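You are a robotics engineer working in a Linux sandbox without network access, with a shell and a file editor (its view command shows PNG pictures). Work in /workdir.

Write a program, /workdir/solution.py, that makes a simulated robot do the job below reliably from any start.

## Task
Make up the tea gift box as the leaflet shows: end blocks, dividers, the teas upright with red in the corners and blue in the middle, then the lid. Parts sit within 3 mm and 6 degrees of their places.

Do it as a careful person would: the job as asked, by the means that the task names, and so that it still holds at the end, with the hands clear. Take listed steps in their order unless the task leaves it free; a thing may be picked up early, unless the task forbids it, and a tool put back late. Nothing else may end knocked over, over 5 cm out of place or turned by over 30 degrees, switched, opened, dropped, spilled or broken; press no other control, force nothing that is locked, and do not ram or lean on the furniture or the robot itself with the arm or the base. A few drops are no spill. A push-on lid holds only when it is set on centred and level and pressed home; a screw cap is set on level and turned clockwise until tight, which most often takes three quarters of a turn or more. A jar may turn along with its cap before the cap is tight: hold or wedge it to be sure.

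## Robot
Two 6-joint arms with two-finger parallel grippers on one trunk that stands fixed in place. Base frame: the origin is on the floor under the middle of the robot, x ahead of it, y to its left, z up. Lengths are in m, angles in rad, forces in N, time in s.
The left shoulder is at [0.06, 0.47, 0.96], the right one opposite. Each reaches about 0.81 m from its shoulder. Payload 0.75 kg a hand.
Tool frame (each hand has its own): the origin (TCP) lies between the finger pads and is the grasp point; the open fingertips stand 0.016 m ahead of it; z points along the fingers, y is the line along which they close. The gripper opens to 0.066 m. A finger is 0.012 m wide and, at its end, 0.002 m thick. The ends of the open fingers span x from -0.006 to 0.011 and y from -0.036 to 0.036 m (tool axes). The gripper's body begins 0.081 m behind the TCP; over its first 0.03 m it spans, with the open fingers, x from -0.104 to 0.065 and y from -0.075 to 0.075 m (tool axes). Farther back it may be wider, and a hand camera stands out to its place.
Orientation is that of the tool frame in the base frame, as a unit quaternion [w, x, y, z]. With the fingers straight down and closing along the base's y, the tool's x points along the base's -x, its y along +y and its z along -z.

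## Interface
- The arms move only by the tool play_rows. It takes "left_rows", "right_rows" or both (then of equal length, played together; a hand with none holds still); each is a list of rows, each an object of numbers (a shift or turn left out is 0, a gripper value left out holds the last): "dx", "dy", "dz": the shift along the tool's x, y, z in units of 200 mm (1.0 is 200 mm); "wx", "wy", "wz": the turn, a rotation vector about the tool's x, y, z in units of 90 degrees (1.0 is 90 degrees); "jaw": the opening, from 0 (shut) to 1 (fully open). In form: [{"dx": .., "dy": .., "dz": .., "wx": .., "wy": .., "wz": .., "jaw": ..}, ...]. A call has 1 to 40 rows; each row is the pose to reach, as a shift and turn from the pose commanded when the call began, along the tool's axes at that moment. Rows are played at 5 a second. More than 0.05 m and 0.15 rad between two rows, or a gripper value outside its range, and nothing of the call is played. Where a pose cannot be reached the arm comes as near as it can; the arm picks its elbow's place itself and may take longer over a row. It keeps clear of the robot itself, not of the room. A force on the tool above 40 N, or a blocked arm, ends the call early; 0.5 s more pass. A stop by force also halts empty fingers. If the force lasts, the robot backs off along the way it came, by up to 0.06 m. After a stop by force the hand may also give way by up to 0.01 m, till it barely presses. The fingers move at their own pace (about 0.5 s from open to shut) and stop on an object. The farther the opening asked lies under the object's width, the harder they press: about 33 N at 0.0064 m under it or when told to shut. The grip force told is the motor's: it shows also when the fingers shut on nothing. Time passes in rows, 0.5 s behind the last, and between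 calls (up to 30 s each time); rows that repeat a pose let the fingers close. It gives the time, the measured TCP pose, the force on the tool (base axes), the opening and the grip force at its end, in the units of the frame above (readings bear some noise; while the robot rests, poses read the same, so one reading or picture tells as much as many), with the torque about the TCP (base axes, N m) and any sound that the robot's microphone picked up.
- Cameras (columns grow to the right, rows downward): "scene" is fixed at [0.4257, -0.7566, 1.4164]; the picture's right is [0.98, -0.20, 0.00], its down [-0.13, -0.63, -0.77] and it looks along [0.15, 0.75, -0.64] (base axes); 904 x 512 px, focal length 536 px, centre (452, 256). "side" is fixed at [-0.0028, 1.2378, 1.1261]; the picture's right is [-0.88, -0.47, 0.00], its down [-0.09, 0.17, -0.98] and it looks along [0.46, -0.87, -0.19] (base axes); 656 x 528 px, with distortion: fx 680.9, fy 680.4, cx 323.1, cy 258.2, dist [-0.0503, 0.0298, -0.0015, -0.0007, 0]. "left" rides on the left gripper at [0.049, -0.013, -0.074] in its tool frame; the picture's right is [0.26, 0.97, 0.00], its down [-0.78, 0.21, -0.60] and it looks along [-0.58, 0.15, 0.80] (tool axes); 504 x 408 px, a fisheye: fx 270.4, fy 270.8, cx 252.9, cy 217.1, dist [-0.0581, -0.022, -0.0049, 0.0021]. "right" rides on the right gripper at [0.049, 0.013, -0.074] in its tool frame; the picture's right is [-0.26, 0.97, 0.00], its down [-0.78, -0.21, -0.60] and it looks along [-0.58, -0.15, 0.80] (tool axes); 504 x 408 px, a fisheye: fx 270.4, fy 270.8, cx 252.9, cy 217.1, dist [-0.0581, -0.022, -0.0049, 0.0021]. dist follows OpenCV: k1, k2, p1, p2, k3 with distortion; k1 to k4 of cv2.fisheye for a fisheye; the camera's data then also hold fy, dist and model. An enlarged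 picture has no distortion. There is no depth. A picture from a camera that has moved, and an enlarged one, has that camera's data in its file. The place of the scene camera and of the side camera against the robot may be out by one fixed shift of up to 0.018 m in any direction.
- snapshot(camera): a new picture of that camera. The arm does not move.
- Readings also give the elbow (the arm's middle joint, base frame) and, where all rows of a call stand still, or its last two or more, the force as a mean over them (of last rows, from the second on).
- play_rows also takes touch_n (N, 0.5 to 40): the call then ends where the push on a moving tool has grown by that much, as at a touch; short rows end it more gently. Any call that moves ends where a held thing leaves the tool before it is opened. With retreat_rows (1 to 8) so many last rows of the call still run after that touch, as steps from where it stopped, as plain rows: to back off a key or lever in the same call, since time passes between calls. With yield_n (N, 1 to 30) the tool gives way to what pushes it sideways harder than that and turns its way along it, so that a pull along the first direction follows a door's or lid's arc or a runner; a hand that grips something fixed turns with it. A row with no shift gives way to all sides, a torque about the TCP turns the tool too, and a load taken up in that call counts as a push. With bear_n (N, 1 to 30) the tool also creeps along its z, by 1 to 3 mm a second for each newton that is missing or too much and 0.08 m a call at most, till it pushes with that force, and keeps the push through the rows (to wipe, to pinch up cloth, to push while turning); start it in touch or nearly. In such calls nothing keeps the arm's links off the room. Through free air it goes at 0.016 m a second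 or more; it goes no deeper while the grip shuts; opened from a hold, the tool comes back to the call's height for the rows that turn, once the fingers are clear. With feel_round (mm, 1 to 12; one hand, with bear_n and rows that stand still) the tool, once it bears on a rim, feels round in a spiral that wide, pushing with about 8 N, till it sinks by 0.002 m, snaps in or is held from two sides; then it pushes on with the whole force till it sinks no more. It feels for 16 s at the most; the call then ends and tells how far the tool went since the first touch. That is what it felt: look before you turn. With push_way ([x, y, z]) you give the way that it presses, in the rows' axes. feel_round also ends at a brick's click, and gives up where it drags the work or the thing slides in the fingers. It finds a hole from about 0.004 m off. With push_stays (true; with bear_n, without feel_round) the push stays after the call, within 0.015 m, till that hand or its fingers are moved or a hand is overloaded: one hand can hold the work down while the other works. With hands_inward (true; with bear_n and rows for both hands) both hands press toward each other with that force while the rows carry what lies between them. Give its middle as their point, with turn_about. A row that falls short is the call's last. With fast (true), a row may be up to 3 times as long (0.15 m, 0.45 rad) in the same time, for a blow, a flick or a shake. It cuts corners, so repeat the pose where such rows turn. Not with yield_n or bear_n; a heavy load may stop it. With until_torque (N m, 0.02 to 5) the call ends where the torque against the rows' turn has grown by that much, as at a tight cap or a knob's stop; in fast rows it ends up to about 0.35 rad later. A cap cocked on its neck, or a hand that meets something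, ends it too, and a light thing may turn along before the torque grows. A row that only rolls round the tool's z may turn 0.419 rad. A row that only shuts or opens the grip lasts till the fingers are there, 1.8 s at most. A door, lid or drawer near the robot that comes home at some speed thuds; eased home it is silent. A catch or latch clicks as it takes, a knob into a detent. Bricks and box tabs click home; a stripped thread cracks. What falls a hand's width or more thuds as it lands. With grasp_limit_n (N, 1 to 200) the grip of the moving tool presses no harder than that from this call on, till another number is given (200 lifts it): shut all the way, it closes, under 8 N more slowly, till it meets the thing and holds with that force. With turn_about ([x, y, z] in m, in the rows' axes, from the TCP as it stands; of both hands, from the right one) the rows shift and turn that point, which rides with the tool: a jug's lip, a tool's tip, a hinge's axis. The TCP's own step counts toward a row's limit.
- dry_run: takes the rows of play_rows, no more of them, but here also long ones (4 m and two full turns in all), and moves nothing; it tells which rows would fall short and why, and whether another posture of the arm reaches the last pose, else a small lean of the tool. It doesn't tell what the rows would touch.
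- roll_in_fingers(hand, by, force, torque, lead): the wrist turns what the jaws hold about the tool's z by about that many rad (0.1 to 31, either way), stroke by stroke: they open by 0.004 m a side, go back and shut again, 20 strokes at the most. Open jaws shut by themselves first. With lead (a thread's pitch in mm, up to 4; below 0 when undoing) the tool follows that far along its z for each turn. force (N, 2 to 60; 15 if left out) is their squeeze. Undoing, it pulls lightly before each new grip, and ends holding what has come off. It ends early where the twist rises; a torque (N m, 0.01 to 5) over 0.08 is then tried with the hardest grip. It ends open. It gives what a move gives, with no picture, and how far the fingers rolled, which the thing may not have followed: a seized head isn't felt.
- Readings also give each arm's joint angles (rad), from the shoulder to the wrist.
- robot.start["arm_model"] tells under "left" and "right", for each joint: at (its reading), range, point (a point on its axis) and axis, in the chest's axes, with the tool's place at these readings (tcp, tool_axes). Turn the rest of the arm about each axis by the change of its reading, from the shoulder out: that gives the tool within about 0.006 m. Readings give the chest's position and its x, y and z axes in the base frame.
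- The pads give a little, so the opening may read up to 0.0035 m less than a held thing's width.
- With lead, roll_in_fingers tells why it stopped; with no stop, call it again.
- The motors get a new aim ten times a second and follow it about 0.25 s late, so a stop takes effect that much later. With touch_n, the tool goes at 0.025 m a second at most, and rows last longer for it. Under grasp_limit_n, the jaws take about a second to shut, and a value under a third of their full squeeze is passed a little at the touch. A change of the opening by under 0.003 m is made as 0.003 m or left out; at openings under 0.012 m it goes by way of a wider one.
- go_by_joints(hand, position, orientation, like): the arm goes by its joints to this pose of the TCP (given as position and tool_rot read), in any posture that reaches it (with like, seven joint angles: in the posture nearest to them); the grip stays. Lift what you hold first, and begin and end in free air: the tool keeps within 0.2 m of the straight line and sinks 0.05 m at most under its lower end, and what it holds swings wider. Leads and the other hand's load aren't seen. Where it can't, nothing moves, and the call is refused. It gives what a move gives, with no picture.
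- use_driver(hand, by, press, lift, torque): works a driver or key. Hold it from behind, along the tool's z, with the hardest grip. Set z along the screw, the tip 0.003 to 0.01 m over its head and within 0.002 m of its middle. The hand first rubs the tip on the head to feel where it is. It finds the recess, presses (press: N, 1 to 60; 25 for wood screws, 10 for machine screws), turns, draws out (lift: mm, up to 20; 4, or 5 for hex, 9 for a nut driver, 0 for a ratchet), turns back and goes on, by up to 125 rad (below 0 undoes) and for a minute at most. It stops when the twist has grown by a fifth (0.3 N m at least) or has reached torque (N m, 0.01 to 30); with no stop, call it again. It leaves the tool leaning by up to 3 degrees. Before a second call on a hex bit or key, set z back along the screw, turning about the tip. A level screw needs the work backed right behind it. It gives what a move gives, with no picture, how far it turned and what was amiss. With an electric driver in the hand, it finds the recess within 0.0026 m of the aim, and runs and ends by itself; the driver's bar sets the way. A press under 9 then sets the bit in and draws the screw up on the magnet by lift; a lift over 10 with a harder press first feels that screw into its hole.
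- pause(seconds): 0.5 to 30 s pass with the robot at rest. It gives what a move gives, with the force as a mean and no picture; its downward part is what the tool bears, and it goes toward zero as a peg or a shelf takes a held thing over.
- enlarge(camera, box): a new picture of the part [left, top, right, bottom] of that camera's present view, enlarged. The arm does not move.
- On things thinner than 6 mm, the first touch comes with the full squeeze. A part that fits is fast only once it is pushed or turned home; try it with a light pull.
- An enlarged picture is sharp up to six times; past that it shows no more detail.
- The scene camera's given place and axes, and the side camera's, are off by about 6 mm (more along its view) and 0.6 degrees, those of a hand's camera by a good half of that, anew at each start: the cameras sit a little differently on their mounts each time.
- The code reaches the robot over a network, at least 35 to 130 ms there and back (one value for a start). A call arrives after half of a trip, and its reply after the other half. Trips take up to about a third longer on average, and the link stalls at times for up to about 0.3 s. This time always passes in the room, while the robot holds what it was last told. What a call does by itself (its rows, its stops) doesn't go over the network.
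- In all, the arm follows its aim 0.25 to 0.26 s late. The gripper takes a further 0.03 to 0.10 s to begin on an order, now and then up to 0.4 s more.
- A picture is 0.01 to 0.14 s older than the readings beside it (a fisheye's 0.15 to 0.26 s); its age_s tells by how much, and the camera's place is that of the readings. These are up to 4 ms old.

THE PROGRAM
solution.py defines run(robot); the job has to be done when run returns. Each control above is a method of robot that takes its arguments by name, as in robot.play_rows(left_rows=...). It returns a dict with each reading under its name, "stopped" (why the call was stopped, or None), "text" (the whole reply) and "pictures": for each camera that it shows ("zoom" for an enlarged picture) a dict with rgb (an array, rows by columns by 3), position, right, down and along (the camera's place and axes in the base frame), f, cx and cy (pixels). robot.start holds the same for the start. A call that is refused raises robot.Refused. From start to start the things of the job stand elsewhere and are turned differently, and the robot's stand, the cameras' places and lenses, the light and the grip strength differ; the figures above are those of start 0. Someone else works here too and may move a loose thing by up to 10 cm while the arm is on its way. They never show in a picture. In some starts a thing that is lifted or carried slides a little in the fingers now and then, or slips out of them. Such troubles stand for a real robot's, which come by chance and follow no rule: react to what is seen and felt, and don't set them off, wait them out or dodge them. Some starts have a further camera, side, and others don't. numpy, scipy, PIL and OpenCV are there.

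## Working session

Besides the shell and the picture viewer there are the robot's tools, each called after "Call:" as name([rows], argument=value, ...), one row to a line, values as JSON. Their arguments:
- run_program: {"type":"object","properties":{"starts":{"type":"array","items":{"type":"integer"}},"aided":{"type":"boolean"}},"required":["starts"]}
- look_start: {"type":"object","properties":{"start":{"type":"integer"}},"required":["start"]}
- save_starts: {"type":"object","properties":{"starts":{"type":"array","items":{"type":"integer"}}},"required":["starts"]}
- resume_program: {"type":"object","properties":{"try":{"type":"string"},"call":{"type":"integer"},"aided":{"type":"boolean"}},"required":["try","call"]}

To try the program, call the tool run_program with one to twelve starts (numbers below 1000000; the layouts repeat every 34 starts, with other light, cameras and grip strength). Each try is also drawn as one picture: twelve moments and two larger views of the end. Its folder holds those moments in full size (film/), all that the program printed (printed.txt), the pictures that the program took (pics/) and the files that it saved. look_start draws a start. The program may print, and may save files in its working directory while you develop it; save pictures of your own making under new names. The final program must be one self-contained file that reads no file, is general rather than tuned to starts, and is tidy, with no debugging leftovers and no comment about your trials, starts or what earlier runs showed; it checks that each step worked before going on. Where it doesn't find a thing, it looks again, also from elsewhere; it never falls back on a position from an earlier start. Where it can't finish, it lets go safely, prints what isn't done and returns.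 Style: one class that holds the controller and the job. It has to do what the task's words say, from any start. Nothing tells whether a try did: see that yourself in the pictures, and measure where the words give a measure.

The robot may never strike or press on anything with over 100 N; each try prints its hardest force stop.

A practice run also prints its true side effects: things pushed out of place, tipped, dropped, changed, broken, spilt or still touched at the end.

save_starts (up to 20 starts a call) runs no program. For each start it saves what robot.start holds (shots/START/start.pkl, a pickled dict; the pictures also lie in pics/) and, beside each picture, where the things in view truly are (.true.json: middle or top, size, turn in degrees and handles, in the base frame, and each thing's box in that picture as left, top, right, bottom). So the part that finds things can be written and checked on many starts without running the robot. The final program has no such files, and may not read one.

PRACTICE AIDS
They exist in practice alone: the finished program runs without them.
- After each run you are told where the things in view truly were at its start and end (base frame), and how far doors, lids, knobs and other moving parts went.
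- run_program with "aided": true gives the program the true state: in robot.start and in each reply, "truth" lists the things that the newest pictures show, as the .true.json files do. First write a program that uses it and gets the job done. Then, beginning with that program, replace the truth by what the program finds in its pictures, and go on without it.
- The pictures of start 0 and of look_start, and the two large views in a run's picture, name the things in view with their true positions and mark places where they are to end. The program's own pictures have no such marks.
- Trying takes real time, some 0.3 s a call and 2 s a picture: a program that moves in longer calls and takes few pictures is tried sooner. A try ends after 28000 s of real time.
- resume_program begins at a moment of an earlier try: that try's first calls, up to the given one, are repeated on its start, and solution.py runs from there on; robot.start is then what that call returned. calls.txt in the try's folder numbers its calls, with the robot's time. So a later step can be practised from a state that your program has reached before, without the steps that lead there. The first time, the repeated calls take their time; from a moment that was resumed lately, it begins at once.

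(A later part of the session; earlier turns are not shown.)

```bash
cd /workdir; ls; wc -l src/*; cat src/45_look*; cat src/70_job*
```

```text
build.py
cfg.json
core.py
dev.py
ed.py
lg.sh
mont.py
old
ov.sh
pics
plot.py
runs
shots
solution.py
src
start0
t_a.py
t_b.py
t_bias.py
t_bias2.py
t_c.py
t_cam.py
t_cam2.py
t_dq.py
t_e.py
t_end.py
t_fing.py
t_fing2.py
t_fing3.py
t_fit.py
t_fr.py
t_g.py
t_h.py
t_h2.py
t_info.py
t_k.py
t_l.py
t_l2.py
t_lay.py
t_lay2.py
t_lidleaf.py
t_mont.py
t_ov.py
t_plan.py
t_plan2.py
t_reach.py
t_s.py
t_scan.py
t_scan2.py
t_settle.py
t_tea.py
t_x.py
tail.py
tail_dev.py
tail_exp.py
tail_survey.py
tail_trim.py
v
    97 src/10_geom.py
    51 src/15_arm.py
   154 src/20_shapes.py
   292 src/30_vision.py
   143 src/35_grasps.py
   141 src/40_model.py
   284 src/45_look.py
   151 src/50_move.py
   178 src/55_plan.py
   360 src/60_handle.py
   116 src/70_job.py
     4 src/80_run.py
  1971 total
    # ------------------------------------------------------------ looking

    def settle(self):
        """A picture is a little older than its readings, so the arms have to be at rest for it."""
        self.take_reply(self.robot.pause(seconds=0.5))

    def photograph(self, arm):
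        tall = self.move and self.move.thing.kind in DIVIDERS
        return self.robot.enlarge(camera=arm.name, box=TALL_PICTURE if tall else PICTURE)['pictures']['zoom']

    def enter(self, arm, picture):
        """Makes the filter's arm stand as it did for this picture."""
        self.set_joints(arm, camera_pose(picture) @ inv(arm.given_mount))
        return view_of(picture, arm.gains)

    def overview(self, point, radius):
        """The scene camera's view of a ball round a point.

        Its pose is let drift, so that it tells little more than how things stand to each other.
        """
        eye, whole = self.eye, self.robot.start['pictures']['scene']
        x, y, z = apply(inv(self.camera(eye)), point)
        size, half = np.array(whole['rgb'].shape[1::-1]), radius / z * whole['f']
        middle = np.clip(np.array([x, y]) / z * whole['f'] + (whole['cx'], whole['cy']), half, size - half)
        box = np.clip([middle - half, middle + half], 0, size).round().astype(int)
        picture = self.robot.enlarge(camera='scene', box=box.ravel().tolist())['pictures']['zoom']
        if eye.gains is None:
            eye.gains = white_balance([picture])
        self.cov[eye.hand.at, eye.hand.at] += self.variances((1, 1, 2, 0.05, 0.05, 0.15))
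        return view_of(picture, eye.gains)

    def camera(self, arm):
        return self.where(arm.hand) @ arm.mount

    def calibrate_camera(self, arm, pictures):
        """Measures the camera's colour cast, and its place on the hand from the open fingers."""
        arm.gains = white_balance(pictures)
        view = view_of(dict(pictures[0], rgb=np.median([picture['rgb'] for picture in pictures], 0)), arm.gains)
        fingers = (fingers_shape(arm.opening, DARK), inv(arm.given_mount) @ PINCH)
        carry = adjoint(inv(fingers[1]))
        spread = carry @ self.variances((5, 5, 5, 0.25, 0.25, 0.25)) @ carry.T
        fit = max((match(view, fingers, [], spread, self.rng) for _ in range(4)), key=lambda fit: fit.support)
        arm.mount = PINCH @ inv(fit.pose)
        return fit.support > 0.8

    def robot_parts(self, arm):
        """The shapes and poses of the parts of the robot that this arm's camera, or the scene camera, may see."""
        if arm is not self.eye:
            return [(fingers_shape(arm.opening), self.where(arm.hand) @ PINCH)]
        parts = []
        for arm in self.arms:
            waist, shoulder, elbow = (arm.q + arm.offsets)[:3]
            upper = self.where(arm.base) @ pose(rot_z(waist) @ rot_y(shoulder + BEND))
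            parts += self.robot_parts(arm) + [(GRIPPER, self.where(arm.hand)), (LINK, upper),
                                              (LINK, upper @ pose(rot_y(elbow - BEND), (0, 0, UPPER_ARM)))]
        return parts

    def scene(self, arm, without=()):
        """The items that this arm's camera has before it."""
        back = inv(self.camera(arm))
        things = [(thing.form, self.where(thing)) for thing in self.things if not thing.lost and thing not in without]
        return [(form, back @ T) for form, T in self.robot_parts(arm) + things]

    def freedom(self, thing, share):
        """The covariance of the twist by which a thing may have shifted unnoticed; share is how disturbed it is.

        A held part pivots in the fingers long before it shifts in any other way.
        """
        if thing.parent is None:
            return share ** 2 * self.variances((3, 3, 0, 0, 0, 3))
        if thing.parent in self.things:
            return share ** 2 * self.variances((1.0, 1.0, 0.3, 0.3, 0.3, 0.8))
        carry, rare = adjoint(inv(thing.pose) @ PINCH), min(share, 1.0)
        sigmas = (2, 0.3 * rare, 2.5 * rare, 1.2 * rare, 5, 2 if len(thing.form.drums) else 0.5 * rare)
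        return share ** 2 * carry @ self.variances(sigmas) @ carry.T

    def loosen(self, thing, share):
        self.cov[thing.at, thing.at] += self.freedom(thing, share)

    def fit_thing(self, arm, view, thing, guess=None, slack=0.3):
        """Fits a thing near where it is expected, or near a guess of its pose."""
        T, rates = self.relative(thing, arm.hand)
        spread = rates @ self.cov @ rates.T + self.freedom(thing, slack) + self.variances([0.05] * 6)
        if guess is not None:
            T, rows = inv(self.where(arm.hand)) @ guess, [0, 1, 5]
            spread += self.variances((30, 30, 0, 0, 0, 30))
            seen = spread[np.ix_(rows, rows)] + self.variances((5, 5, 0, 0, 0, 6))[np.ix_(rows, rows)]
            spread -= spread[:, rows] @ np.linalg.solve(seen, spread[rows])
        others = self.scene(arm, [thing] + [other for other in self.things if other.parent is thing])
        others += [(other.form, inv(arm.mount) @ T @ other.pose) for other in self.things
                   if other.parent is thing and not other.lost]
        return match(view, (thing.form, inv(arm.mount) @ T), others, spread, self.rng)

    @staticmethod
    def convincing(thing, fit, least):
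        """Enough of the edges have to be borne out, and the colour as well unless nearly all are."""
        printed = thing.kind in ('rack', 'leaflet') + DIVIDERS
        return fit.support > least - 0.12 * printed and (fit.cover > 0.42 or fit.support > 0.9 and fit.share > 3.5)

    def check(self, arm, view, thing):
        """Follows a thing in a picture: True if it is there, False if not, None if that can't be told."""
        if thing.kind in DIVIDERS and self.filled[MIDDLE]:
            return None
        best = None
        for slack in (0.3, 1.2) + (2.5,) * (thing not in self.filled):
            fit = self.fit_thing(arm, view, thing, slack=slack)
            if fit is None or fit.share < 1.0:
                break
            if best is None or fit.support > best.support + 0.06:
                best, needed = fit, slack
            if self.convincing(thing, best, 0.82):
                break
        if best is None:
            return None
        if not self.convincing(thing, best, 0.7 if needed < 1 else 0.76):
            return False if best.share > 3 and best.support < (0.75 if best.cover < 0.35 else 0.55) else None
        for count in range(6):
            if self.surprise(arm, thing, best) < 25:
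                self.loosen(thing, 0.02)
                self.fuse(arm, thing, best)
                thing.lost = False
                return True
            self.loosen(thing, needed * 1.5 ** count)
            if count > 2 and best.support > 0.9:
                self.cov[arm.hand.at, arm.hand.at] += self.variances((2, 2, 2, 0.6, 0.6, 0.6))
        return None

    def follow(self, arm, view, focus=(), extra=3, sure=()):
        """Checks the things of the focus and the nearest others in view; gives those that were seen.

        One that is missing from the bench is sought nearby, unless it is sure to be there.
        """
        back, seen = inv(self.camera(arm)), []
        middles = [(apply(back @ self.where(thing), thing.form.middle), thing) for thing in self.things
                   if not thing.lost and thing not in focus and thing.kind != 'leaflet']
        near = [(np.linalg.norm(middle) / math.sqrt(thing.form.radius), thing) for middle, thing in middles
                if middle[2] > 0.03 and inside(view, project(view, middle), -view.f * thing.form.radius / middle[2] / 2)]
        for thing in list(focus) + [thing for _, thing in sorted(near, key=lambda pair: pair[0])]:
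            if len(seen) >= len(focus) + extra:
                break
            found = self.check(arm, view, thing)
            if found:
                seen.append(thing)
            elif found is False and thing.parent is None and thing not in sure:
                if self.detect(arm, view, thing, within=0.16):
                    seen.append(thing)
                elif thing is not self.box and np.linalg.norm(apply(back, thing.pose[:3, 3])) < 0.32:
                    thing.lost = True
        return seen

    def look(self, arm, *focus, extra=2):
        """Looks with a hand's camera, and at the box with the scene camera too; gives what was seen."""
        seen = []
        self.settle()
        if self.box in focus:
            view = self.overview(apply(self.box.pose, (0, 0, 45 * MM)), 0.12)
            order = sorted(focus, key=lambda thing: (thing is not self.box, thing.parent is not self.box))
            seen = [thing for thing in order if self.check(self.eye, view, thing)]
        return seen + self.follow(arm, self.enter(arm, self.photograph(arm)), focus, extra, seen)

    def detections(self, arm, view, thing, within=math.inf):
        """Fits of a thing wherever its outline shows on the bench and nothing else is known to be."""
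        def taken(T):
            return any(flat_distance(other.form, other.pose, T[None, :3, 3]) < 2 * MM
                       for other in self.on_bench() if other is not thing)

        fits, was, camera = [], self.where(thing), self.camera(arm)
        for guess in outline_hits(view, camera, thing.form, self.scene(arm, self.things), 3 + COUNTS[thing.kind]):
            guess = turned_like(guess, was, max(thing.form.repeats, 2))
            if np.linalg.norm(guess[:2, 3] - was[:2, 3]) > within or taken(guess):
                continue
            if thing.kind == 'leaflet' and abs(yaw_of(guess)) > 25 * DEG:
                continue
            fit = self.fit_thing(arm, view, thing, guess)
            if fit is not None and fit.share > (3 if thing.kind == 'leaflet' else 4) and not taken(camera @ fit.pose):
                if fit.cover > 0.55 or thing.kind == 'block' and fit.support > 0.93 and fit.share > 8:
                    fits.append(fit)
        return [fit for fit in fits if self.convincing(thing, fit, 0.88 - 0.03 * (thing.kind in ('rack', 'leaflet')))]

    @staticmethod
    def merit(fit):
        return fit.support * min(fit.share, 8) ** 0.2

    def adopt(self, arm, thing, fit):
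        """Takes a thing to be where a fit has it."""
        T = self.camera(arm) @ fit.pose
        if thing.lost or self.surprise(arm, thing, fit) > 25:
            self.put(thing, None, flat(T[0, 3], T[1, 3], yaw_of(T)), (60, 60, 0, 0, 0, 20))
            thing.sides_known = thing.kind != 'block' and thing.form is not FULL_RACK
        thing.lost = False
        self.fuse(arm, thing, fit)

    def detect(self, arm, view, thing, within=math.inf):
        fits = self.detections(arm, view, thing, within)
        if fits:
            self.adopt(arm, thing, max(fits, key=self.merit))
        return bool(fits)

    def aim_at(self, arm, point, distance, roll=0.0, least_tilt=0):
        """The most upright tool pose in reach that has a point well in the camera's view."""
        apart = np.array(point[:2]) - self.where(arm.base)[:2, 3]
        yaw = math.atan2(apart[1], apart[0])
        tools = np.array([shift(*point[:2], 0.03) @ pointing(yaw, tilt * DEG) @ flat(0, 0, roll, -distance)
                          for tilt in range(least_tilt, 61, 4)])
        return tools[np.argmin(self.strain(arm, tools) + np.arange(len(tools)) * 0.3)]

    def scan(self, arm, shots):
        """Looks for lost things in pictures.

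        The box comes first, as it shows the arm's errors best, and the leaflet before the teas that it depicts.
        """
        for picture in shots:
            if self.detect(arm, self.enter(arm, picture), self.box):
                break
        for picture in shots:
            view = self.enter(arm, picture)
            self.follow(arm, view, extra=20)
            for kind in ('box', 'lid', 'block') + (() if self.leaflet.lost else TEAS):
                for thing in self.of_kind(kind):
                    if thing.lost and not self.detect(arm, view, thing):
                        break
        for thing in self.of_kind('rack', 'leaflet'):
            found = [(fit, picture) for picture in shots if thing.lost
                     for fit in self.detections(arm, self.enter(arm, picture), thing)]
            if found:
                fit, picture = max(found, key=lambda pair: self.merit(pair[0]))
                self.enter(arm, picture)
                self.adopt(arm, thing, fit)
        self.take_reply(self.reply)

    def survey(self, arm, aims):
        """Takes pictures of these points of the bench and looks for lost things in them."""
        shots = []
        self.make_room(arm)
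        for x, y in aims:
            self.travel(arm, self.aim_at(arm, (x, y), 0.33 + 0.4 * max(x - 0.65, 0)))
            self.settle()
            shots.append(self.photograph(arm))
        self.park(arm)
        if arm.gains is None:
            self.calibrate_camera(arm, shots)
        for _ in range(3):
            lost = sum(thing.lost for thing in self.things)
            self.scan(arm, shots)
            if sum(thing.lost for thing in self.things) in (0, lost):
                break

    def inspect(self, thing):
        """Looks closely at a block or at the rack to learn which way round it stands."""
        for roll in (0.0, 0.7, -0.7):
            ways = [(arm, self.aim_at(arm, thing.pose[:2, 3], distance, roll)) for arm in self.free_arms()
                    for distance in (0.11 + thing.form.radius * 0.4, 0.2)]
            arm, tool = min(ways, key=lambda way: self.strain(*way) + 20 * gap(way[1], thing.pose)[0])
            self.hover(arm, tool, JAW_SPAN, apply(tool, hand_points(JAW_SPAN))[:, 2].min() - CLEAR)
            self.settle()
            view = self.enter(arm, self.photograph(arm))
            if thing not in self.follow(arm, view, [thing]):
                continue
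            evidence = self.side_evidence(arm, view, thing)
            if abs(evidence) > 1:
                self.turn_frame(thing, flat(0, 0, math.pi * (evidence < 0)))
                thing.sides_known = True
                return
        raise Setback(f'it is not seen which way round the {thing.kind} stands')

    def side_evidence(self, arm, view, thing):
        """Over 1 if a block's grooves or the rack's long dividers are where they are taken to be."""
        back, marks = inv(self.camera(arm)), []
        for turn in (0, math.pi):
            T = back @ thing.pose @ flat(0, 0, turn)
            if thing.kind == 'block':
                spots = cuboid((4.2, 5.8), (-23.5, 23.5), (56,)) * MM
            else:
                spots = cuboid((-23.5, 23.5), (-48, 16), (46,)) * MM
            along = np.array([0, 1, 0] if thing.kind == 'block' else [1, 0, 0]) * 6.5 * MM
            notch, *rim = (lookup(view.levels, project(view, apply(T, spots + k * along))) for k in (0, -1, 1))
            marks.append(np.abs(notch - np.mean(rim, 0)).mean() + 0.1)
        return math.log(marks[0] / marks[1], 1.7)

    def split_rack(self):
        """From here on the dividers are things of their own."""
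        self.rack.form = SHAPES['rack']
        for kind, at in RACK_PLACES:
            self.add_thing(kind, self.rack, shift(*at), (2, 0.4, 0.5, 1.5, 0.3, 0.4))

    # ------------------------------------------------------------ the job

    def open_places(self):
        """The places of the present phase that are still to be filled."""
        empty = [index for index, thing in enumerate(self.filled) if thing is None]
        phase = next(phase for phase in PHASES if PLACES[empty[0]][0] in phase)
        return [index for index in empty if PLACES[index][0] in phase]

    def move_box(self, places):
        """Drags the box to where the arms reach these places well, clearing its way first."""
        for effort in (0.5, 1.5, 3):
            site = self.choose_site(places, effort * EXTRA_MOVE)
            if site is None:
                return
            sweep = self.sweeps([site])
            for thing, blocked in zip(*self.in_the_way(sweep)):
                if blocked[0]:
                    self.carry_out(self.staging(thing, sweep=sweep[0]))
            self.drag(site)

    def nearest_arm(self, thing):
        return min(self.free_arms(), key=lambda arm: -arm.side * self.where(thing)[1, 3])

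    def seek_in_box(self, thing):
        """Looks whether a part that is not found on the bench has dropped into a place of its kind."""
        places = [index for index in self.open_places() if PLACES[index][0] == thing.kind]
        if self.box.lost or self.bench is None or not places:
            raise Setback(f'a {thing.kind} is not found')
        was, arm = self.in_box(thing), self.nearest_arm(self.box)
        index = min(places, key=lambda index: gap(was, PLACES[index][1])[0])
        self.count_in(thing, index, was)
        self.make_room(arm)
        self.confirm(arm, index)

    def take_stock(self):
        """Finds whatever is not known, and learns which way round the blocks and the rack stand."""
        for thing in self.things:
            if thing.lost and self.bench is not None:
                self.survey(self.nearest_arm(thing), [self.where(thing)[:2, 3]])
        for turn in range(3):
            for arm in self.arms:
                if arm.gains is None or any(thing.lost for thing in self.things):
                    aside = self.rng.uniform(-0.06, 0.06, 2) * (turn + self.setbacks > 0)
                    self.survey(arm, SURVEYS[arm.name] + aside)
        for thing in self.things:
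            if thing.lost:
                self.seek_in_box(thing)
            if not thing.sides_known:
                self.inspect(thing)
        if self.bench is None:
            corners = np.vstack([apply(thing.pose, corners_of(thing.form)) for thing in self.on_bench()])
            self.bench = np.array([corners.min(0), corners.max(0)])[:, :2]
            self.split_rack()
            for radius in (0.35, 0.25):
                self.follow(self.eye, self.overview(self.box.pose[:3, 3], radius), [self.box], 8, self.things)

    def step(self):
        """Fills one more place, or brings a part nearer to it."""
        self.take_stock()
        places = self.open_places()
        for index, block in enumerate(self.filled[:2]):
            if block and places[0] in (2, 3):
                if apply(inv(PLACES[index][1]) @ block.pose, [(0, -0.068, 0), (0, 0.068, 0)])[:, 0].max() > 1.5 * MM:
                    self.snug(index)
        if self.move:
            return self.deliver()
        if not any(thing.kind in TEAS for thing in self.filled if thing):
            if all(self.filled[:6]):
                middles = np.array([thing.pose[:2, 3] for thing in self.filled[2:6]])
                self.drift = np.clip([middles[2:, 0].mean(), middles[:2, 1].mean()], -MM, MM)
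            self.move_box(places)
        self.carry_out(self.next_move(places))

    def recover(self):
        """After a setback, a part that has left the fingers counts as lost."""
        if self.move:
            arm, thing = self.move.arm, self.move.thing
            self.settle()
            self.settle()
            if not self.grips(arm, GRIPS[thing.kind].width):
                self.lay_on_bench(thing, self.where(thing), 30)
                thing.lost, self.move = True, None
                self.set_jaws(arm, JAW_SPAN)

    def do_job(self):
        for arm in self.arms:
            self.anchor(arm)
        done = 0
        for _ in range(120):
            if all(self.filled) or self.setbacks > 8:
                break
            try:
                self.step()
            except Setback as trouble:
                print('Setback:', trouble)
                self.setbacks += 1
                self.recover()
            if sum(map(bool, self.filled)) > done:
                done, self.setbacks = sum(map(bool, self.filled)), 0
        self.wind_up()

    def wind_up(self):
        """Sets down what is still held, takes the hands away and tells how the job stands."""
        for _ in range(3):
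            try:
                if self.move:
                    arm, thing = self.move.arm, self.move.thing
                    self.set_down(arm, thing, self.handy_spot(arm, thing, inv(thing.pose)))
                for arm in self.arms:
                    self.park(arm)
                break
            except Setback:
                self.recover()
        missing = [kind for (kind, _), thing in zip(PLACES, self.filled) if thing is None]
        print('Not done, still to be put in: ' + ', '.join(missing) if missing else 'The gift box is made up.')
```

```bash
cd /workdir; cat src/60_handle*; cat src/35_grasps*
```

```text
    # ------------------------------------------------------------ handling the parts

    def set_jaws(self, arm, opening, **options):
        if not self.send(arm, [arm.command], opening, **options):
            self.anchor(arm)

    def hover(self, arm, tool, opening=None, extra=0.0):
        """Clears the other arm away and travels to a pose straight over this one."""
        self.make_room(arm)
        points = self.outer_points(arm) if opening is None else hand_points(opening)
        self.travel(arm, lifted(tool, CLEAR + extra - apply(tool, points)[:, 2].min()), opening)

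    def need(self, arm, thing, *others):
        """Looks at a thing that has to be in view; the box may also show by what stands in it."""
        for _ in range(2):
            seen = self.look(arm, thing, *others)
            if thing in seen or len({id(other) for other in seen if other.parent is thing}) > 2:
                return
        thing.lost |= thing.parent is None and self.setbacks > 0
        raise Setback(f'the {thing.kind} is not seen where it should be')

    @staticmethod
    def grips(arm, width):
        """Whether the shut fingers have something of this width between them."""
        return max(width - 5 * MM, 0.7 * MM) < arm.opening < width + 3 * MM

    def close_on(self, arm, thing, grasp, opening, width, force):
        """Brings the fingers round a thing by sight and shuts them."""
        def sighted(*others):
            expected = self.where(thing)
            self.need(arm, thing, *others)
            distance, angle = gap(expected, self.where(thing))
            if distance > 25 * MM or angle > 15 * DEG:
                raise Setback(f'the {thing.kind} has moved')
            return self.where(thing) @ grasp

        self.hover(arm, self.where(thing) @ grasp, opening)
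        self.glide(arm, lifted(sighted(*[thing.parent] * bool(thing.parent)), 21 * MM), learn=0.7)
        goal, tips = sighted(), PINCH[None, :3, 3]
        axes = rot_z(math.atan2(goal[1, 1], goal[0, 1]))
        self.home_in(arm, lifted(goal, 20 * MM), tips, axes, np.array([3, 4, 6]) * MM)
        self.home_in(arm, goal, tips, axes, np.array([1.3, 2.5, 2.0]) * MM)
        self.set_jaws(arm, 0.0, grasp_limit_n=force)
        if not self.grips(arm, width):
            self.set_jaws(arm, opening)
            raise Setback(f'the fingers did not shut on the {thing.kind}')

    def pick(self, move):
        """Takes a part up. In a leaning grasp it may stay upright or turn square to the fingers."""
        arm, thing, grip = move.arm, move.thing, GRIPS[move.thing.kind]
        self.close_on(arm, thing, move.grasp, grip.opening, grip.width, grip.force)
        off = untwist(inv(PINCH) @ inv(self.where(arm.hand)) @ self.where(thing) @ move.grasp @ PINCH)
        kept = (1, 0, 1, 0, 1, len(thing.form.drums))
        sigmas = (1.5, 0.25, 0.25, 0.6, 0.5, 0.35) if grip.width < 5 * MM else (1.2, 1.2, 1.1, 1.2, 1.2, 0.7)
        square, upright = (PINCH @ twist(off * kept) @ inv(tool @ PINCH) for tool in (move.held, move.grasp))
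        doubt = untwist(inv(square) @ upright) / 2
        self.put(thing, arm.hand, square @ twist(doubt), sigmas)
        self.cov[thing.at, thing.at] += np.outer(doubt, doubt)
        self.move, move.tries = move, 0
        self.rise(arm)
        self.need(arm, thing)

    def lay_on_bench(self, thing, T, doubt):
        self.put(thing, None, flat(T[0, 3], T[1, 3], yaw_of(T)), (doubt, doubt, 0, 0, 0, doubt))

    def set_down(self, arm, thing, target):
        self.hover(arm, target @ inv(thing.pose))
        self.look(arm, thing, extra=3)
        self.glide(arm, lifted(target, 12 * MM) @ inv(thing.pose), learn=0.7)
        self.look(arm, thing)
        self.glide(arm, lifted(target, -0.5 * MM) @ inv(thing.pose), step=6 * MM, learn=0)
        self.set_jaws(arm, GRIPS[thing.kind].opening)
        self.lay_on_bench(thing, self.where(thing), 4)
        self.move = None
        self.lift(arm, 25 * MM)
        self.need(arm, thing)

    def handy_spot(self, arm, thing, grasp):
        """The free spot at which the arm holds a part best in this grasp."""
        spots = self.free_spots(thing)
        costs = self.hold_costs((spots @ grasp)[None])[self.arms.index(arm), 0]
        return spots[np.argmin(costs + self.crowding(spots @ grasp, GRIPS[thing.kind].opening, [thing]))]

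    def true_up(self, arm, thing):
        """Presses a divider that has pivoted in the fingers onto the bench, which turns it back."""
        grasp = pose(self.move.held[:3, :3], (inv(thing.pose) @ PINCH)[:3, 3]) @ inv(PINCH)
        tool = self.handy_spot(arm, thing, grasp) @ grasp
        self.hover(arm, tool)
        self.glide(arm, lifted(tool, -1 * MM), step=4 * MM, learn=0)
        self.put(thing, arm.hand, inv(grasp), (2, 0.25, 1.5, 0.6, 1.5, 0.35))
        self.rise(arm)
        self.need(arm, thing)

    def drag(self, site):
        """Pinches a wall of the box and draws it over the bench."""
        costs = self.drag_costs(self.sweeps([site]))[0]
        side, pinch = np.unravel_index(costs.argmin(), costs.shape)
        arm, box = self.arms[side], self.box
        if costs.min() >= UNREACHABLE:
            raise Setback('the box is out of reach')
        self.close_on(arm, box, WALL_PINCHES[pinch], WALL_OPENING, 3 * MM, 14)
        start, held = box.pose, inv(box.pose) @ self.where(arm.hand)
        distance, angle = gap(start, site)
        count = int(max(distance / (14 * MM), angle / 0.08)) + 4
        eased = (1 - np.cos(np.linspace(0, math.pi, count + 1)[1:])) / 2
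        try:
            tools = np.array([between(start, site, t) @ held for t in eased])
            self.play(arm, self.joints_for(arm, lifted(tools, 1 * MM)), learn=0)
        finally:
            self.lay_on_bench(box, self.where(arm.hand) @ inv(held), 6)
            self.set_jaws(arm, WALL_OPENING)
        self.rise(arm)
        self.need(arm, box)

    def seat_of(self, kind, target):
        """Where the parts that are in the box leave room for the next one, in the box's frame."""
        if kind in DIVIDERS:
            a, b = (thing.pose[:2, 3] for thing in self.guides(kind))
            return flat(*(a + b) / 2, wrap(math.atan2(a[1] - b[1], a[0] - b[0]), math.pi / 2)) @ target
        if kind in TEAS:
            middle = np.abs(target[:2, 3]) < PITCH / 2
            return shift(*np.where(middle, self.drift, self.drift / 2 + 0.7 * MM * np.sign(target[:2, 3]))) @ target
        return target

    def guides(self, kind):
        return {'long': self.filled[:2], 'cross': self.filled[2:4]}.get(kind, [])

    def over(self, thing, seat, height):
        """The tool pose at which a held part is over a seat in the box, with its foot at this height."""
        return self.where(self.box) @ lifted(seat, height - seat[2, 3]) @ inv(thing.pose)

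    def in_box(self, thing):
        return inv(self.where(self.box)) @ self.where(thing)

    def watch(self, arm, thing):
        """Looks at a held part, and at the box and the parts that guide it."""
        self.need(arm, thing, self.box, *self.guides(thing.kind))

    def has_reached(self, thing, seat, height, margin):
        """Whether no corner of a held part's foot is more than a margin over where it was to go."""
        feet = corners_of(thing.form)[::2]
        wanted = apply(lifted(seat, height - seat[2, 3]), feet)
        return (apply(self.in_box(thing), feet) - wanted)[:, 2].max() < margin

    def pass_gate(self, arm, thing, gate, mouth):
        """Lines a held part up by sight just over a gap and feels its way in; False if it is held up."""
        self.glide(arm, self.over(thing, mouth(gate), gate.level + (8 if gate.sway else 12) * MM))
        self.watch(arm, thing)
        goal = self.over(thing, mouth(gate), gate.level + 3.5 * MM)
        self.home_in(arm, goal, apply(thing.pose, corners_of(thing.form)[::2]), (goal @ thing.pose)[:3, :3], gate.play)
        t = np.linspace(0, 1, 41)[1:] if gate.sway else np.ones(1)
        heights = gate.level + np.interp(t, (0, 1), (2.5 * MM, -PROBE_DEPTH))
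        path = self.joints_for(arm, np.array([self.over(thing, mouth(gate), height) for height in heights]))
        path[:, 5] += gate.sway * np.sin(8 * math.pi * t)
        self.play(arm, path, learn=0)
        self.loosen(thing, 0.5)
        self.loosen(self.box, 0.25)
        self.watch(arm, thing)
        return self.has_reached(thing, mouth(gate), gate.level - PROBE_DEPTH, 3.0 * MM)

    def pass_gates(self, arm, thing, target):
        """Takes a held part through its gates, trying round about; gives the seat that it found, or None.

        A divider's end that is held up pivots in the fingers, so the other end leads next.
        """
        def mouth(gate):
            return shift(*nudge) @ self.seat_of(thing.kind, target) @ gate.offsets[end]

        gates, outward = GATES[thing.kind], np.where(target[:2, 3] < -MM, -1, 1)
        level, misses = 0, [0] * len(gates)
        while level < len(gates):
            if sum(misses) == len(PROBES):
                return None
            gate = gates[level]
            nudge = PROBES[misses[level]] * gate.search * outward * (0.7, 1.0, 1.4)[self.move.tries % 3]
            if level == 0:
                nudge[0] -= 0.04 * target[0, 3] * (thing.kind in TEAS)
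                end = int(inv(thing.pose)[0, 2] - self.move.held[0, 2] > 0.11)
            if self.pass_gate(arm, thing, gate, mouth):
                level += 1
                continue
            misses[level] += 1
            if level and not self.has_reached(thing, mouth(gates[0]), gates[0].level - PROBE_DEPTH, 2.5 * MM):
                level = 0
        return shift(*nudge / 2) @ self.seat_of(thing.kind, target)

    def sink(self, arm, thing, seat, height):
        """Lowers a part that has found its way in; False if it is held up."""
        start = self.in_box(thing)[2, 3]
        for level in np.linspace(start, height, int(abs(start - height) / (19 * MM)) + 2)[1:]:
            self.glide(arm, self.over(thing, seat, level), step=4 * MM, learn=0)
            self.loosen(thing, 0.2)
            self.watch(arm, thing)
            if not self.has_reached(thing, seat, max(level, seat[2, 3]), 5 * MM):
                return False
        return True

    def trim(self, arm, thing, target, height):
        """Shifts a part that is in its place to the very middle of its play; a divider takes the others along."""
        for content in np.array([0.8, 0.8, 0.9, 1.0, 1.2, 1.5, 1.9]) * MM:
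            off = np.linalg.norm((self.in_box(thing) - target)[:2, 3])
            if off < content:
                return
            self.play(arm, self.joints_for(arm, self.over(thing, target, height))[None], learn=0.6)
            if off > 3.5 * MM:
                self.loosen(thing, 0.5)
                self.watch(arm, thing)

    def shove_box(self, target, x, y):
        """Takes the box to have been pushed along by a held part, along the axes of that part's place."""
        self.lay_on_bench(self.box, self.box.pose @ target @ shift(x, y) @ inv(target), 2.5)

    def fit_block(self, arm, thing, target):
        """Turns a block that is between the box's sides square to them, and pushes it up to the end wall."""
        self.glide(arm, self.over(thing, self.in_box(thing), 27 * MM), learn=0)
        self.glide(arm, self.over(thing, target @ shift(34 * MM), 25 * MM), learn=0)
        self.watch(arm, thing)
        self.glide(arm, self.over(thing, target @ shift(7 * MM), FLOOR + 6 * MM), step=8 * MM, learn=0.3)
        self.watch(arm, thing)
        self.glide(arm, self.over(thing, target @ shift(-6 * MM), FLOOR + 5 * MM), step=3 * MM, learn=0)
        self.shove_box(target, min((inv(target) @ self.in_box(thing))[0, 3], 0), 0)
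        self.watch(arm, thing)
        return self.has_reached(thing, target, FLOOR, 10 * MM)

    def fit_lid(self, arm, lid, target):
        """Hooks one corner of the lid over the box's, draws the box along by it and lets the rest down."""
        def held(out, height, tip):
            seat = target @ pose(rot(np.array([-1.2, 1, 0]) * tip * DEG), np.array([out, out, 0]) * MM)
            return self.over(lid, seat, height * MM)

        self.glide(arm, held(0, 79, 2.5))
        self.watch(arm, lid)
        stages = np.array([(0, 70, 2.5), (0.5, 55, 2.5), (2.5, 42.5, 2.5), (-4, 42, 2.5), (-6, 33, 0)])
        goal, feet = held(*stages[0]), apply(lid.pose, corners_of(lid.form)[::2])
        self.home_in(arm, goal, feet, (goal @ lid.pose)[:3, :3], np.array([1.0, 1.0, 2]) * MM)
        way = [held(*stage) for a, b in zip(stages, stages[1:]) for stage in np.linspace(a, b, 9)[1:]]
        self.play(arm, self.joints_for(arm, np.array(way)), learn=0)
        self.loosen(lid, 0.3)
        self.shove_box(target, -5 * MM, -5 * MM)
        self.watch(arm, lid)
        return self.has_reached(lid, target, 33 * MM, 8 * MM) and self.sink(arm, lid, target, target[2, 3] - 4 * MM)

    def work_in(self, arm, thing, target):
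        """Takes a held part through its gates and down to its place; False if it is held up on the way."""
        kind, rest, slant = thing.kind, target[2, 3], np.eye(4)
        if kind == 'block':
            slant = min(BLOCK_SLANTS, key=lambda slant: self.strain(arm, self.over(thing, target @ slant, 0.06)))
        self.hover(arm, self.over(thing, target @ slant, 0.0))
        if kind == 'lid':
            return self.fit_lid(arm, thing, target)
        self.need(arm, self.box, thing)
        seat = self.pass_gates(arm, thing, target @ slant)
        if seat is None:
            return False
        if kind == 'block':
            return self.fit_block(arm, thing, target)
        if kind in TEAS:
            seat = target
            rest += min(self.drop_height(self.over(thing, seat, rest)[None], thing)[0], 20 * MM)
        if not self.sink(arm, thing, seat, rest + 1 * MM):
            return False
        if kind != 'long':
            self.trim(arm, thing, target, rest + 1 * MM)
        return True

    def insert(self, arm, thing, index, target):
        """Puts a held part in its place in the box and lets it go."""
        if not self.work_in(arm, thing, target):
            raise Setback(f'the {thing.kind} does not go in')
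        self.set_jaws(arm, GRIPS[thing.kind].width + (7 if thing.kind in TEAS else 13) * MM)
        self.move = None
        self.count_in(thing, index, target)
        self.lift(arm, 25 * MM)
        self.confirm(arm, index)

    def count_in(self, thing, index, near):
        """Takes a part to lie in a place, turned about as at another pose in the box."""
        self.put(thing, self.box, turned_like(PLACES[index][1], near, thing.form.repeats), SEATED)
        self.filled[index], thing.lost = thing, False

    def misfit(self, index):
        """How far aside a part is from its place, how high over it, and by what angle it is turned."""
        thing = self.filled[index]
        place = turned_like(PLACES[index][1], thing.pose, thing.form.repeats)
        angle = lean_of(thing.pose) if len(thing.form.drums) else gap(place, thing.pose)[1]
        return np.linalg.norm((thing.pose - place)[:2, 3]), (thing.pose - place)[2, 3], angle

    def confirm(self, arm, index):
        """Looks whether a part lies in its place; one that does not counts as spare again."""
        thing = self.filled[index]
        for tries in range(3):
            seen = thing in self.view_box(arm, 0.5 * tries)
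            aside, high, angle = self.misfit(index)
            if seen and (tries == 2 or aside < 4.5 * MM and high < 5 * MM):
                break
            self.loosen(self.box, 1.5)
            for other, part in enumerate(self.filled):
                if part:
                    self.count_in(part, other, part.pose)
            if tries:
                self.put(thing, self.box, lifted(thing.pose, 5 * MM), (4, 4, 9, 4, 4, 4))
        crooked = thing.kind in TEAS and aside > 2.8 * MM and self.setbacks < 2
        if not seen or high > 5 * MM or angle > 6 * DEG or crooked and self.pick_costs(thing).min() < UNREACHABLE:
            self.filled[index], thing.lost = None, not seen
            raise Setback(f'the {thing.kind} does not lie in its place')

    def snug(self, index):
        """Pinches a block and the wall behind it together."""
        block, grip = self.filled[index], GRIPS['block']
        grasps = shift(-2 * MM, 0, -20 * MM) @ grip.tools[grip.plain]
        tools = self.where(block) @ grasps
        costs = self.hold_costs(tools[None])[:, 0] + self.crowding(tools, 38 * MM, [block]) + grip.cost[grip.plain]
        costs[[arm not in self.free_arms() for arm in self.arms]] = UNREACHABLE
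        side, best = np.unravel_index(costs.argmin(), costs.shape)
        if costs[side, best] < UNREACHABLE:
            arm = self.arms[side]
            self.close_on(arm, block, grasps[best], 38 * MM, 18.5 * MM, 10)
            self.set_jaws(arm, 34 * MM)
            self.put(block, self.box, PLACES[index][1], (0.7, 1.2, 0.4, 0.4, 0.4, 0.5))
            self.loosen(self.box, 1.0)
            self.view_box(arm)

    def view_box(self, arm, turn=0.0):
        """Looks into the box from above."""
        tools = np.array([self.aim_at(arm, self.box.pose[:2, 3], 0.13, roll) for roll in (0, 0.8, -0.8, 1.6, -1.6)])
        turns = np.abs(self.joints_for(arm, tools)[:, 5] - arm.q[5] - turn)
        self.travel(arm, tools[np.argmin(self.strain(arm, tools) + turns)], JAW_SPAN)
        return self.look(arm, self.box, *[thing for thing in self.filled if thing], extra=0)

    def rehearse(self, arm, tool):
        """Looks at the box from where the hand will be with the lid, which shows the arm's error just there."""
        parts = [thing for thing in self.filled if thing]
        self.hover(arm, self.where(self.box) @ tool, GRIPS['lid'].opening, 70 * MM)
        self.need(arm, self.box, *parts)
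        self.glide(arm, lifted(self.where(self.box) @ tool, 30 * MM))
        self.loosen(self.box, 0.5)
        self.look(arm, self.box, *parts)

    def carry_out(self, move):
        if move.cost >= UNREACHABLE:
            raise Setback(f'no way is found to move the {move.thing.kind}')
        self.turn_frame(move.thing, move.turn)
        if move.thing.kind == 'lid' and move.place is not None:
            self.rehearse(move.arm, move.target @ move.grasp)
        self.pick(move)
        self.deliver()

    def deliver(self):
        """Takes the held part where it is to go. One that keeps failing is set aside, to be taken anew."""
        move, arm, thing = self.move, self.move.arm, self.move.thing
        move.tries += 1
        if thing.kind in DIVIDERS and gap(inv(thing.pose), move.held)[1] > 11 * DEG:
            self.true_up(arm, thing)
        if move.tries > 2 and thing.kind not in DIVIDERS:
            self.set_down(arm, thing, self.handy_spot(arm, thing, inv(thing.pose)))
        elif move.place is None:
            self.set_down(arm, thing, move.target)
        else:
            self.insert(arm, thing, move.place, move.target)
# ---------------------------------------------------------------- the job's places and grasps
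# The work frame is the base frame with its origin raised to the bench top.

BENCH_HEIGHT = 0.74                         # a first guess; the pictures measure it
FLOOR, PITCH = 4 * MM, 47 * MM              # the box's floor, and from cell to cell
CLEAR = 80 * MM                             # what is carried passes over everything at this height
STAND_FRONT = 0.24                          # the robot's own stand is higher than the parts
PICTURE = [110, 30, 400, 300]               # the part of a hand camera's view that is used
TALL_PICTURE = [130, 0, 380, 280]           # the same with a divider in the hand
TEAS, DIVIDERS = ('yellow', 'blue', 'red'), ('long', 'cross')
COUNTS = {'box': 1, 'lid': 1, 'rack': 1, 'leaflet': 1, 'block': 2, 'red': 4, 'yellow': 4, 'blue': 1}
SURVEYS = {'left': np.array([(0.42, 0.10), (0.62, 0.10), (0.63, 0.38), (0.40, 0.36)]),
           'right': np.array([(0.48, 0.03), (0.42, -0.14), (0.64, -0.12), (0.65, -0.42), (0.40, -0.40)])}
PLACES = (
    [('block', flat(-side * 77.3 * MM, 0, math.pi * (side < 0), FLOOR)) for side in (1, -1)]
    + [('long', flat(0, side * PITCH / 2, 0, FLOOR)) for side in (1, -1)]
    + [('cross', flat(side * PITCH / 2, 0, math.pi / 2, FLOOR)) for side in (1, -1)]
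    + [('yellow', flat(i * PITCH, j * PITCH, 0, FLOOR)) for i, j in ((1, 0), (-1, 0), (0, 1), (0, -1))]
    + [('blue', flat(0, 0, 0, FLOOR))]
    + [('red', flat(i * PITCH, j * PITCH, 0, FLOOR)) for i in (1, -1) for j in (1, -1)]
    + [('lid', flat(0, 0, 0, 27 * MM))])
MIDDLE = 10                                 # once this place is filled, the teas hide the dividers
SEATED = (1.2, 1.2, 0.6, 0.6, 0.6, 1.2)     # the doubt of a part's pose in its place
PHASES = (('block',), ('long',), ('cross',), TEAS + ('lid',))
UNREACHABLE = 60.0                          # a cost from which on a way of holding is ruled out
EXTRA_MOVE = 3.5                            # the cost of setting a part down on the way, or of a drag


def grip(width, opening, force, top, depth, yaws, tilts, weight, leans=(0,), offsets=(0,)):
    """How a part is held, in millimetres, newtons and degrees; weight is how much exactness it needs.

    The tool's poses are in the part's frame. Leaning and off-centre ones only serve to move it about the
    bench; held are the poses once the part has turned square to the fingers.
    """
    def tools(ways):
        return np.array([flat(0, 0, yaw * DEG, (top - depth) * MM) @ shift(offset * MM)
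                         @ pointing(0, tilt * DEG, lean * DEG) @ inv(PINCH) for yaw, tilt, lean, offset in ways])

    ways = np.array(list(itertools.product(yaws, tilts, leans, offsets)), float)
    _, tilt, lean, offset = ways.T
    return Bag(width=width * MM, opening=opening * MM, force=force, weight=weight, tools=tools(ways),
               held=tools(ways * (1, 1, 0, 1)), plain=(lean == 0) & (offset == 0) & (tilt < 45),
               cost=((tilt - 3) / 22) ** 2 + (tilt < 0) * 0.3 + (lean / 7) ** 2 + np.abs(offset) / 25)


def gate(level, play, search=(0, 0), aside=0.0, pitch=0.0, sway=0.0):
    """A rim or a gap that a part has to pass on its way in, in millimetres and degrees.

    level is the height of the middle of its foot there, play how far off it may be along its own axes, and
    search how far apart further tries are along the box's. It is held aside along its length and pitched,
    with one end or the other leading, and the wrist sways it about to feel for the gap.
    """
    return Bag(level=level * MM, play=np.array(play) * MM, search=np.array(search) * MM, sway=sway * DEG,
               offsets=[pose(rot_y(end * pitch * DEG), (end * aside * MM, 0, 0)) for end in (1, -1)])


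TILTS = (-20, -10, 0, 7, 14, 21, 28)
FAR_TILTS = TILTS + (35, 42, 49, 56)
GRIPS = {'block': grip(16, 36, 26, 56, 12, (90, -90), FAR_TILTS, 1.2, (0, -15, 15, -28, 28, -39, 39), (0, -30, -52)),
         'long': grip(3, 16, 30, 36, 11, (0,), TILTS, 2.0),
         'cross': grip(3, 16, 30, 36, 10, (0,), TILTS, 1.4),
         'red': grip(41, 62, 10, 52.5, 10, (0,), FAR_TILTS, 1.4, (0, -18, 18, -28, 28), (0, -9)),
         'yellow': grip(41, 62, 10, 52.5, 10, (0,), FAR_TILTS, 1.4),
         'lid': grip(22, 50, 30, 58, 12, range(0, 180, 20), TILTS + (35,), 1.5)}
GRIPS['blue'] = GRIPS['red']
GATES = {'block': [gate(40, (4, 3, 3), (2, 2))],
         'long': [gate(67.2, (1.2, 1.0, 2), (1.0, 0.5), pitch=-5, sway=2.2),
                  gate(54.3, (4, 4, 7), (0.8, 0.3), aside=-1.5, pitch=-5, sway=2.2)],
         'cross': [gate(40, (0.9, 0.9, 2), (0.6, 1.1))],
         **dict.fromkeys(TEAS, [gate(60, (1.5, 1.5, 3), (-1.5, 0.5)), gate(40, (0.8, 0.8, 2.5), (1.3, 1.5))])}
PROBE_DEPTH = 5.5 * MM
PROBES = ((0, 0), (1, 1), (1, -1), (-1, 1), (-1, -1), (0, 0))
BLOCK_SLANTS = np.array([flat(36 * MM, 0, turn * DEG) for turn in (24, -24)])
WALL_PINCHES = np.array([shift(x * MM, y * MM, 28 * MM) @ pointing(yaw * DEG + turn, tilt * DEG) @ inv(PINCH)
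                         for along in (-47, 0, 47) for side in (1, -1)
                         for x, y, yaw in ((along, side * 71.2, 0), (side * 87.2, along * 0.8, 90))
                         for turn in (0, math.pi) for tilt in (0, 12, 24, 34)])
WALL_COSTS = 8 * (1 + WALL_PINCHES[:, 2, 2])
SIDE_PINCHES = WALL_PINCHES[np.abs(WALL_PINCHES[:, 1, 1]) > 0.9]    # these stay free once the blocks are in
WALL_OPENING = 22 * MM


def symmetries(form):
    return np.array([flat(0, 0, 2 * math.pi * k / form.repeats) for k in range(form.repeats)])


def turned_like(T, wanted, repeats):
    """Of the poses in which a shape looks as at T, the one whose yaw is nearest to the wanted one's."""
    apart = yaw_of(wanted) - yaw_of(T)
    return T @ flat(0, 0, apart - wrap(apart, 2 * math.pi / repeats))


def hand_points(opening):
    """Points on the outside of the fingers, the gripper's body and its cameras, in the tool's frame."""
    points = [(4 + x, side * (opening / MM / 2 + 1.25 + 0.452 * h), 16 - h) for side in (-1, 1)
              for h in (0, 5, 10, 16, 24, 36, 50, 66) for x in (-5.1 - 0.357 * h, 0, 5.1 + 0.194 * h)]
    for xs, ys, zs in (((-20, 20), (-75, 75), (-81,)), ((35, 67), (-28, 0, 28), (-68, -95)),
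                       ((-104, -70), (-25, 25), (-81, -120)), ((-40, 40), (-40, 40), (-190,))):
        points += list(cuboid(xs, ys, zs))
    return np.array(points) * MM


def corners_of(form):
    return cuboid(*zip(form.low, form.high))


def footprint(form):
    """Points at most 25 mm apart over the rectangle that a shape covers."""
    xs, ys = (np.linspace(low, high, int((high - low) / 0.025) + 2) for low, high in zip(form.low[:2], form.high))
    return cuboid(xs, ys, (0,))


def carry_points(poses, points):
    """The points at each of an array of poses."""
    return np.swapaxes(poses[..., :3, :3] @ points.T + poses[..., :3, 3:], -1, -2)


def distance_to(form, T, points):
    """About how far points are from a shape at pose T; below zero they are in it."""
    local = apply(inv(T), points)
    apart = np.maximum(form.low - local, local - form.high).max(-1)
    near = apart < 30 * MM
    heights = local[near] @ form.planes[:, :3].T + form.planes[:, 3]
    apart[near] = np.maximum.reduceat(heights, form.starts, axis=1).min(1) if near.any() else 0
    return apart


def flat_distance(form, poses, points):
    """How far the nearest of some points is from a shape's footprint, at each of an array of poses."""
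    local = (points[:, :2] - poses[..., None, :2, 3]) @ poses[..., :2, :2]
    beyond = np.maximum(form.low[:2] - local, local - form.high[:2])
    return (np.linalg.norm(np.maximum(beyond, 0), axis=-1) + np.minimum(beyond.max(-1), 0)).min(-1)


def lifted(poses, height):
    poses = poses.copy()
    poses[..., 2, 3] += height
    return poses


Setback = RuntimeWarning                    # a step went wrong, and the job goes on from what is seen
```

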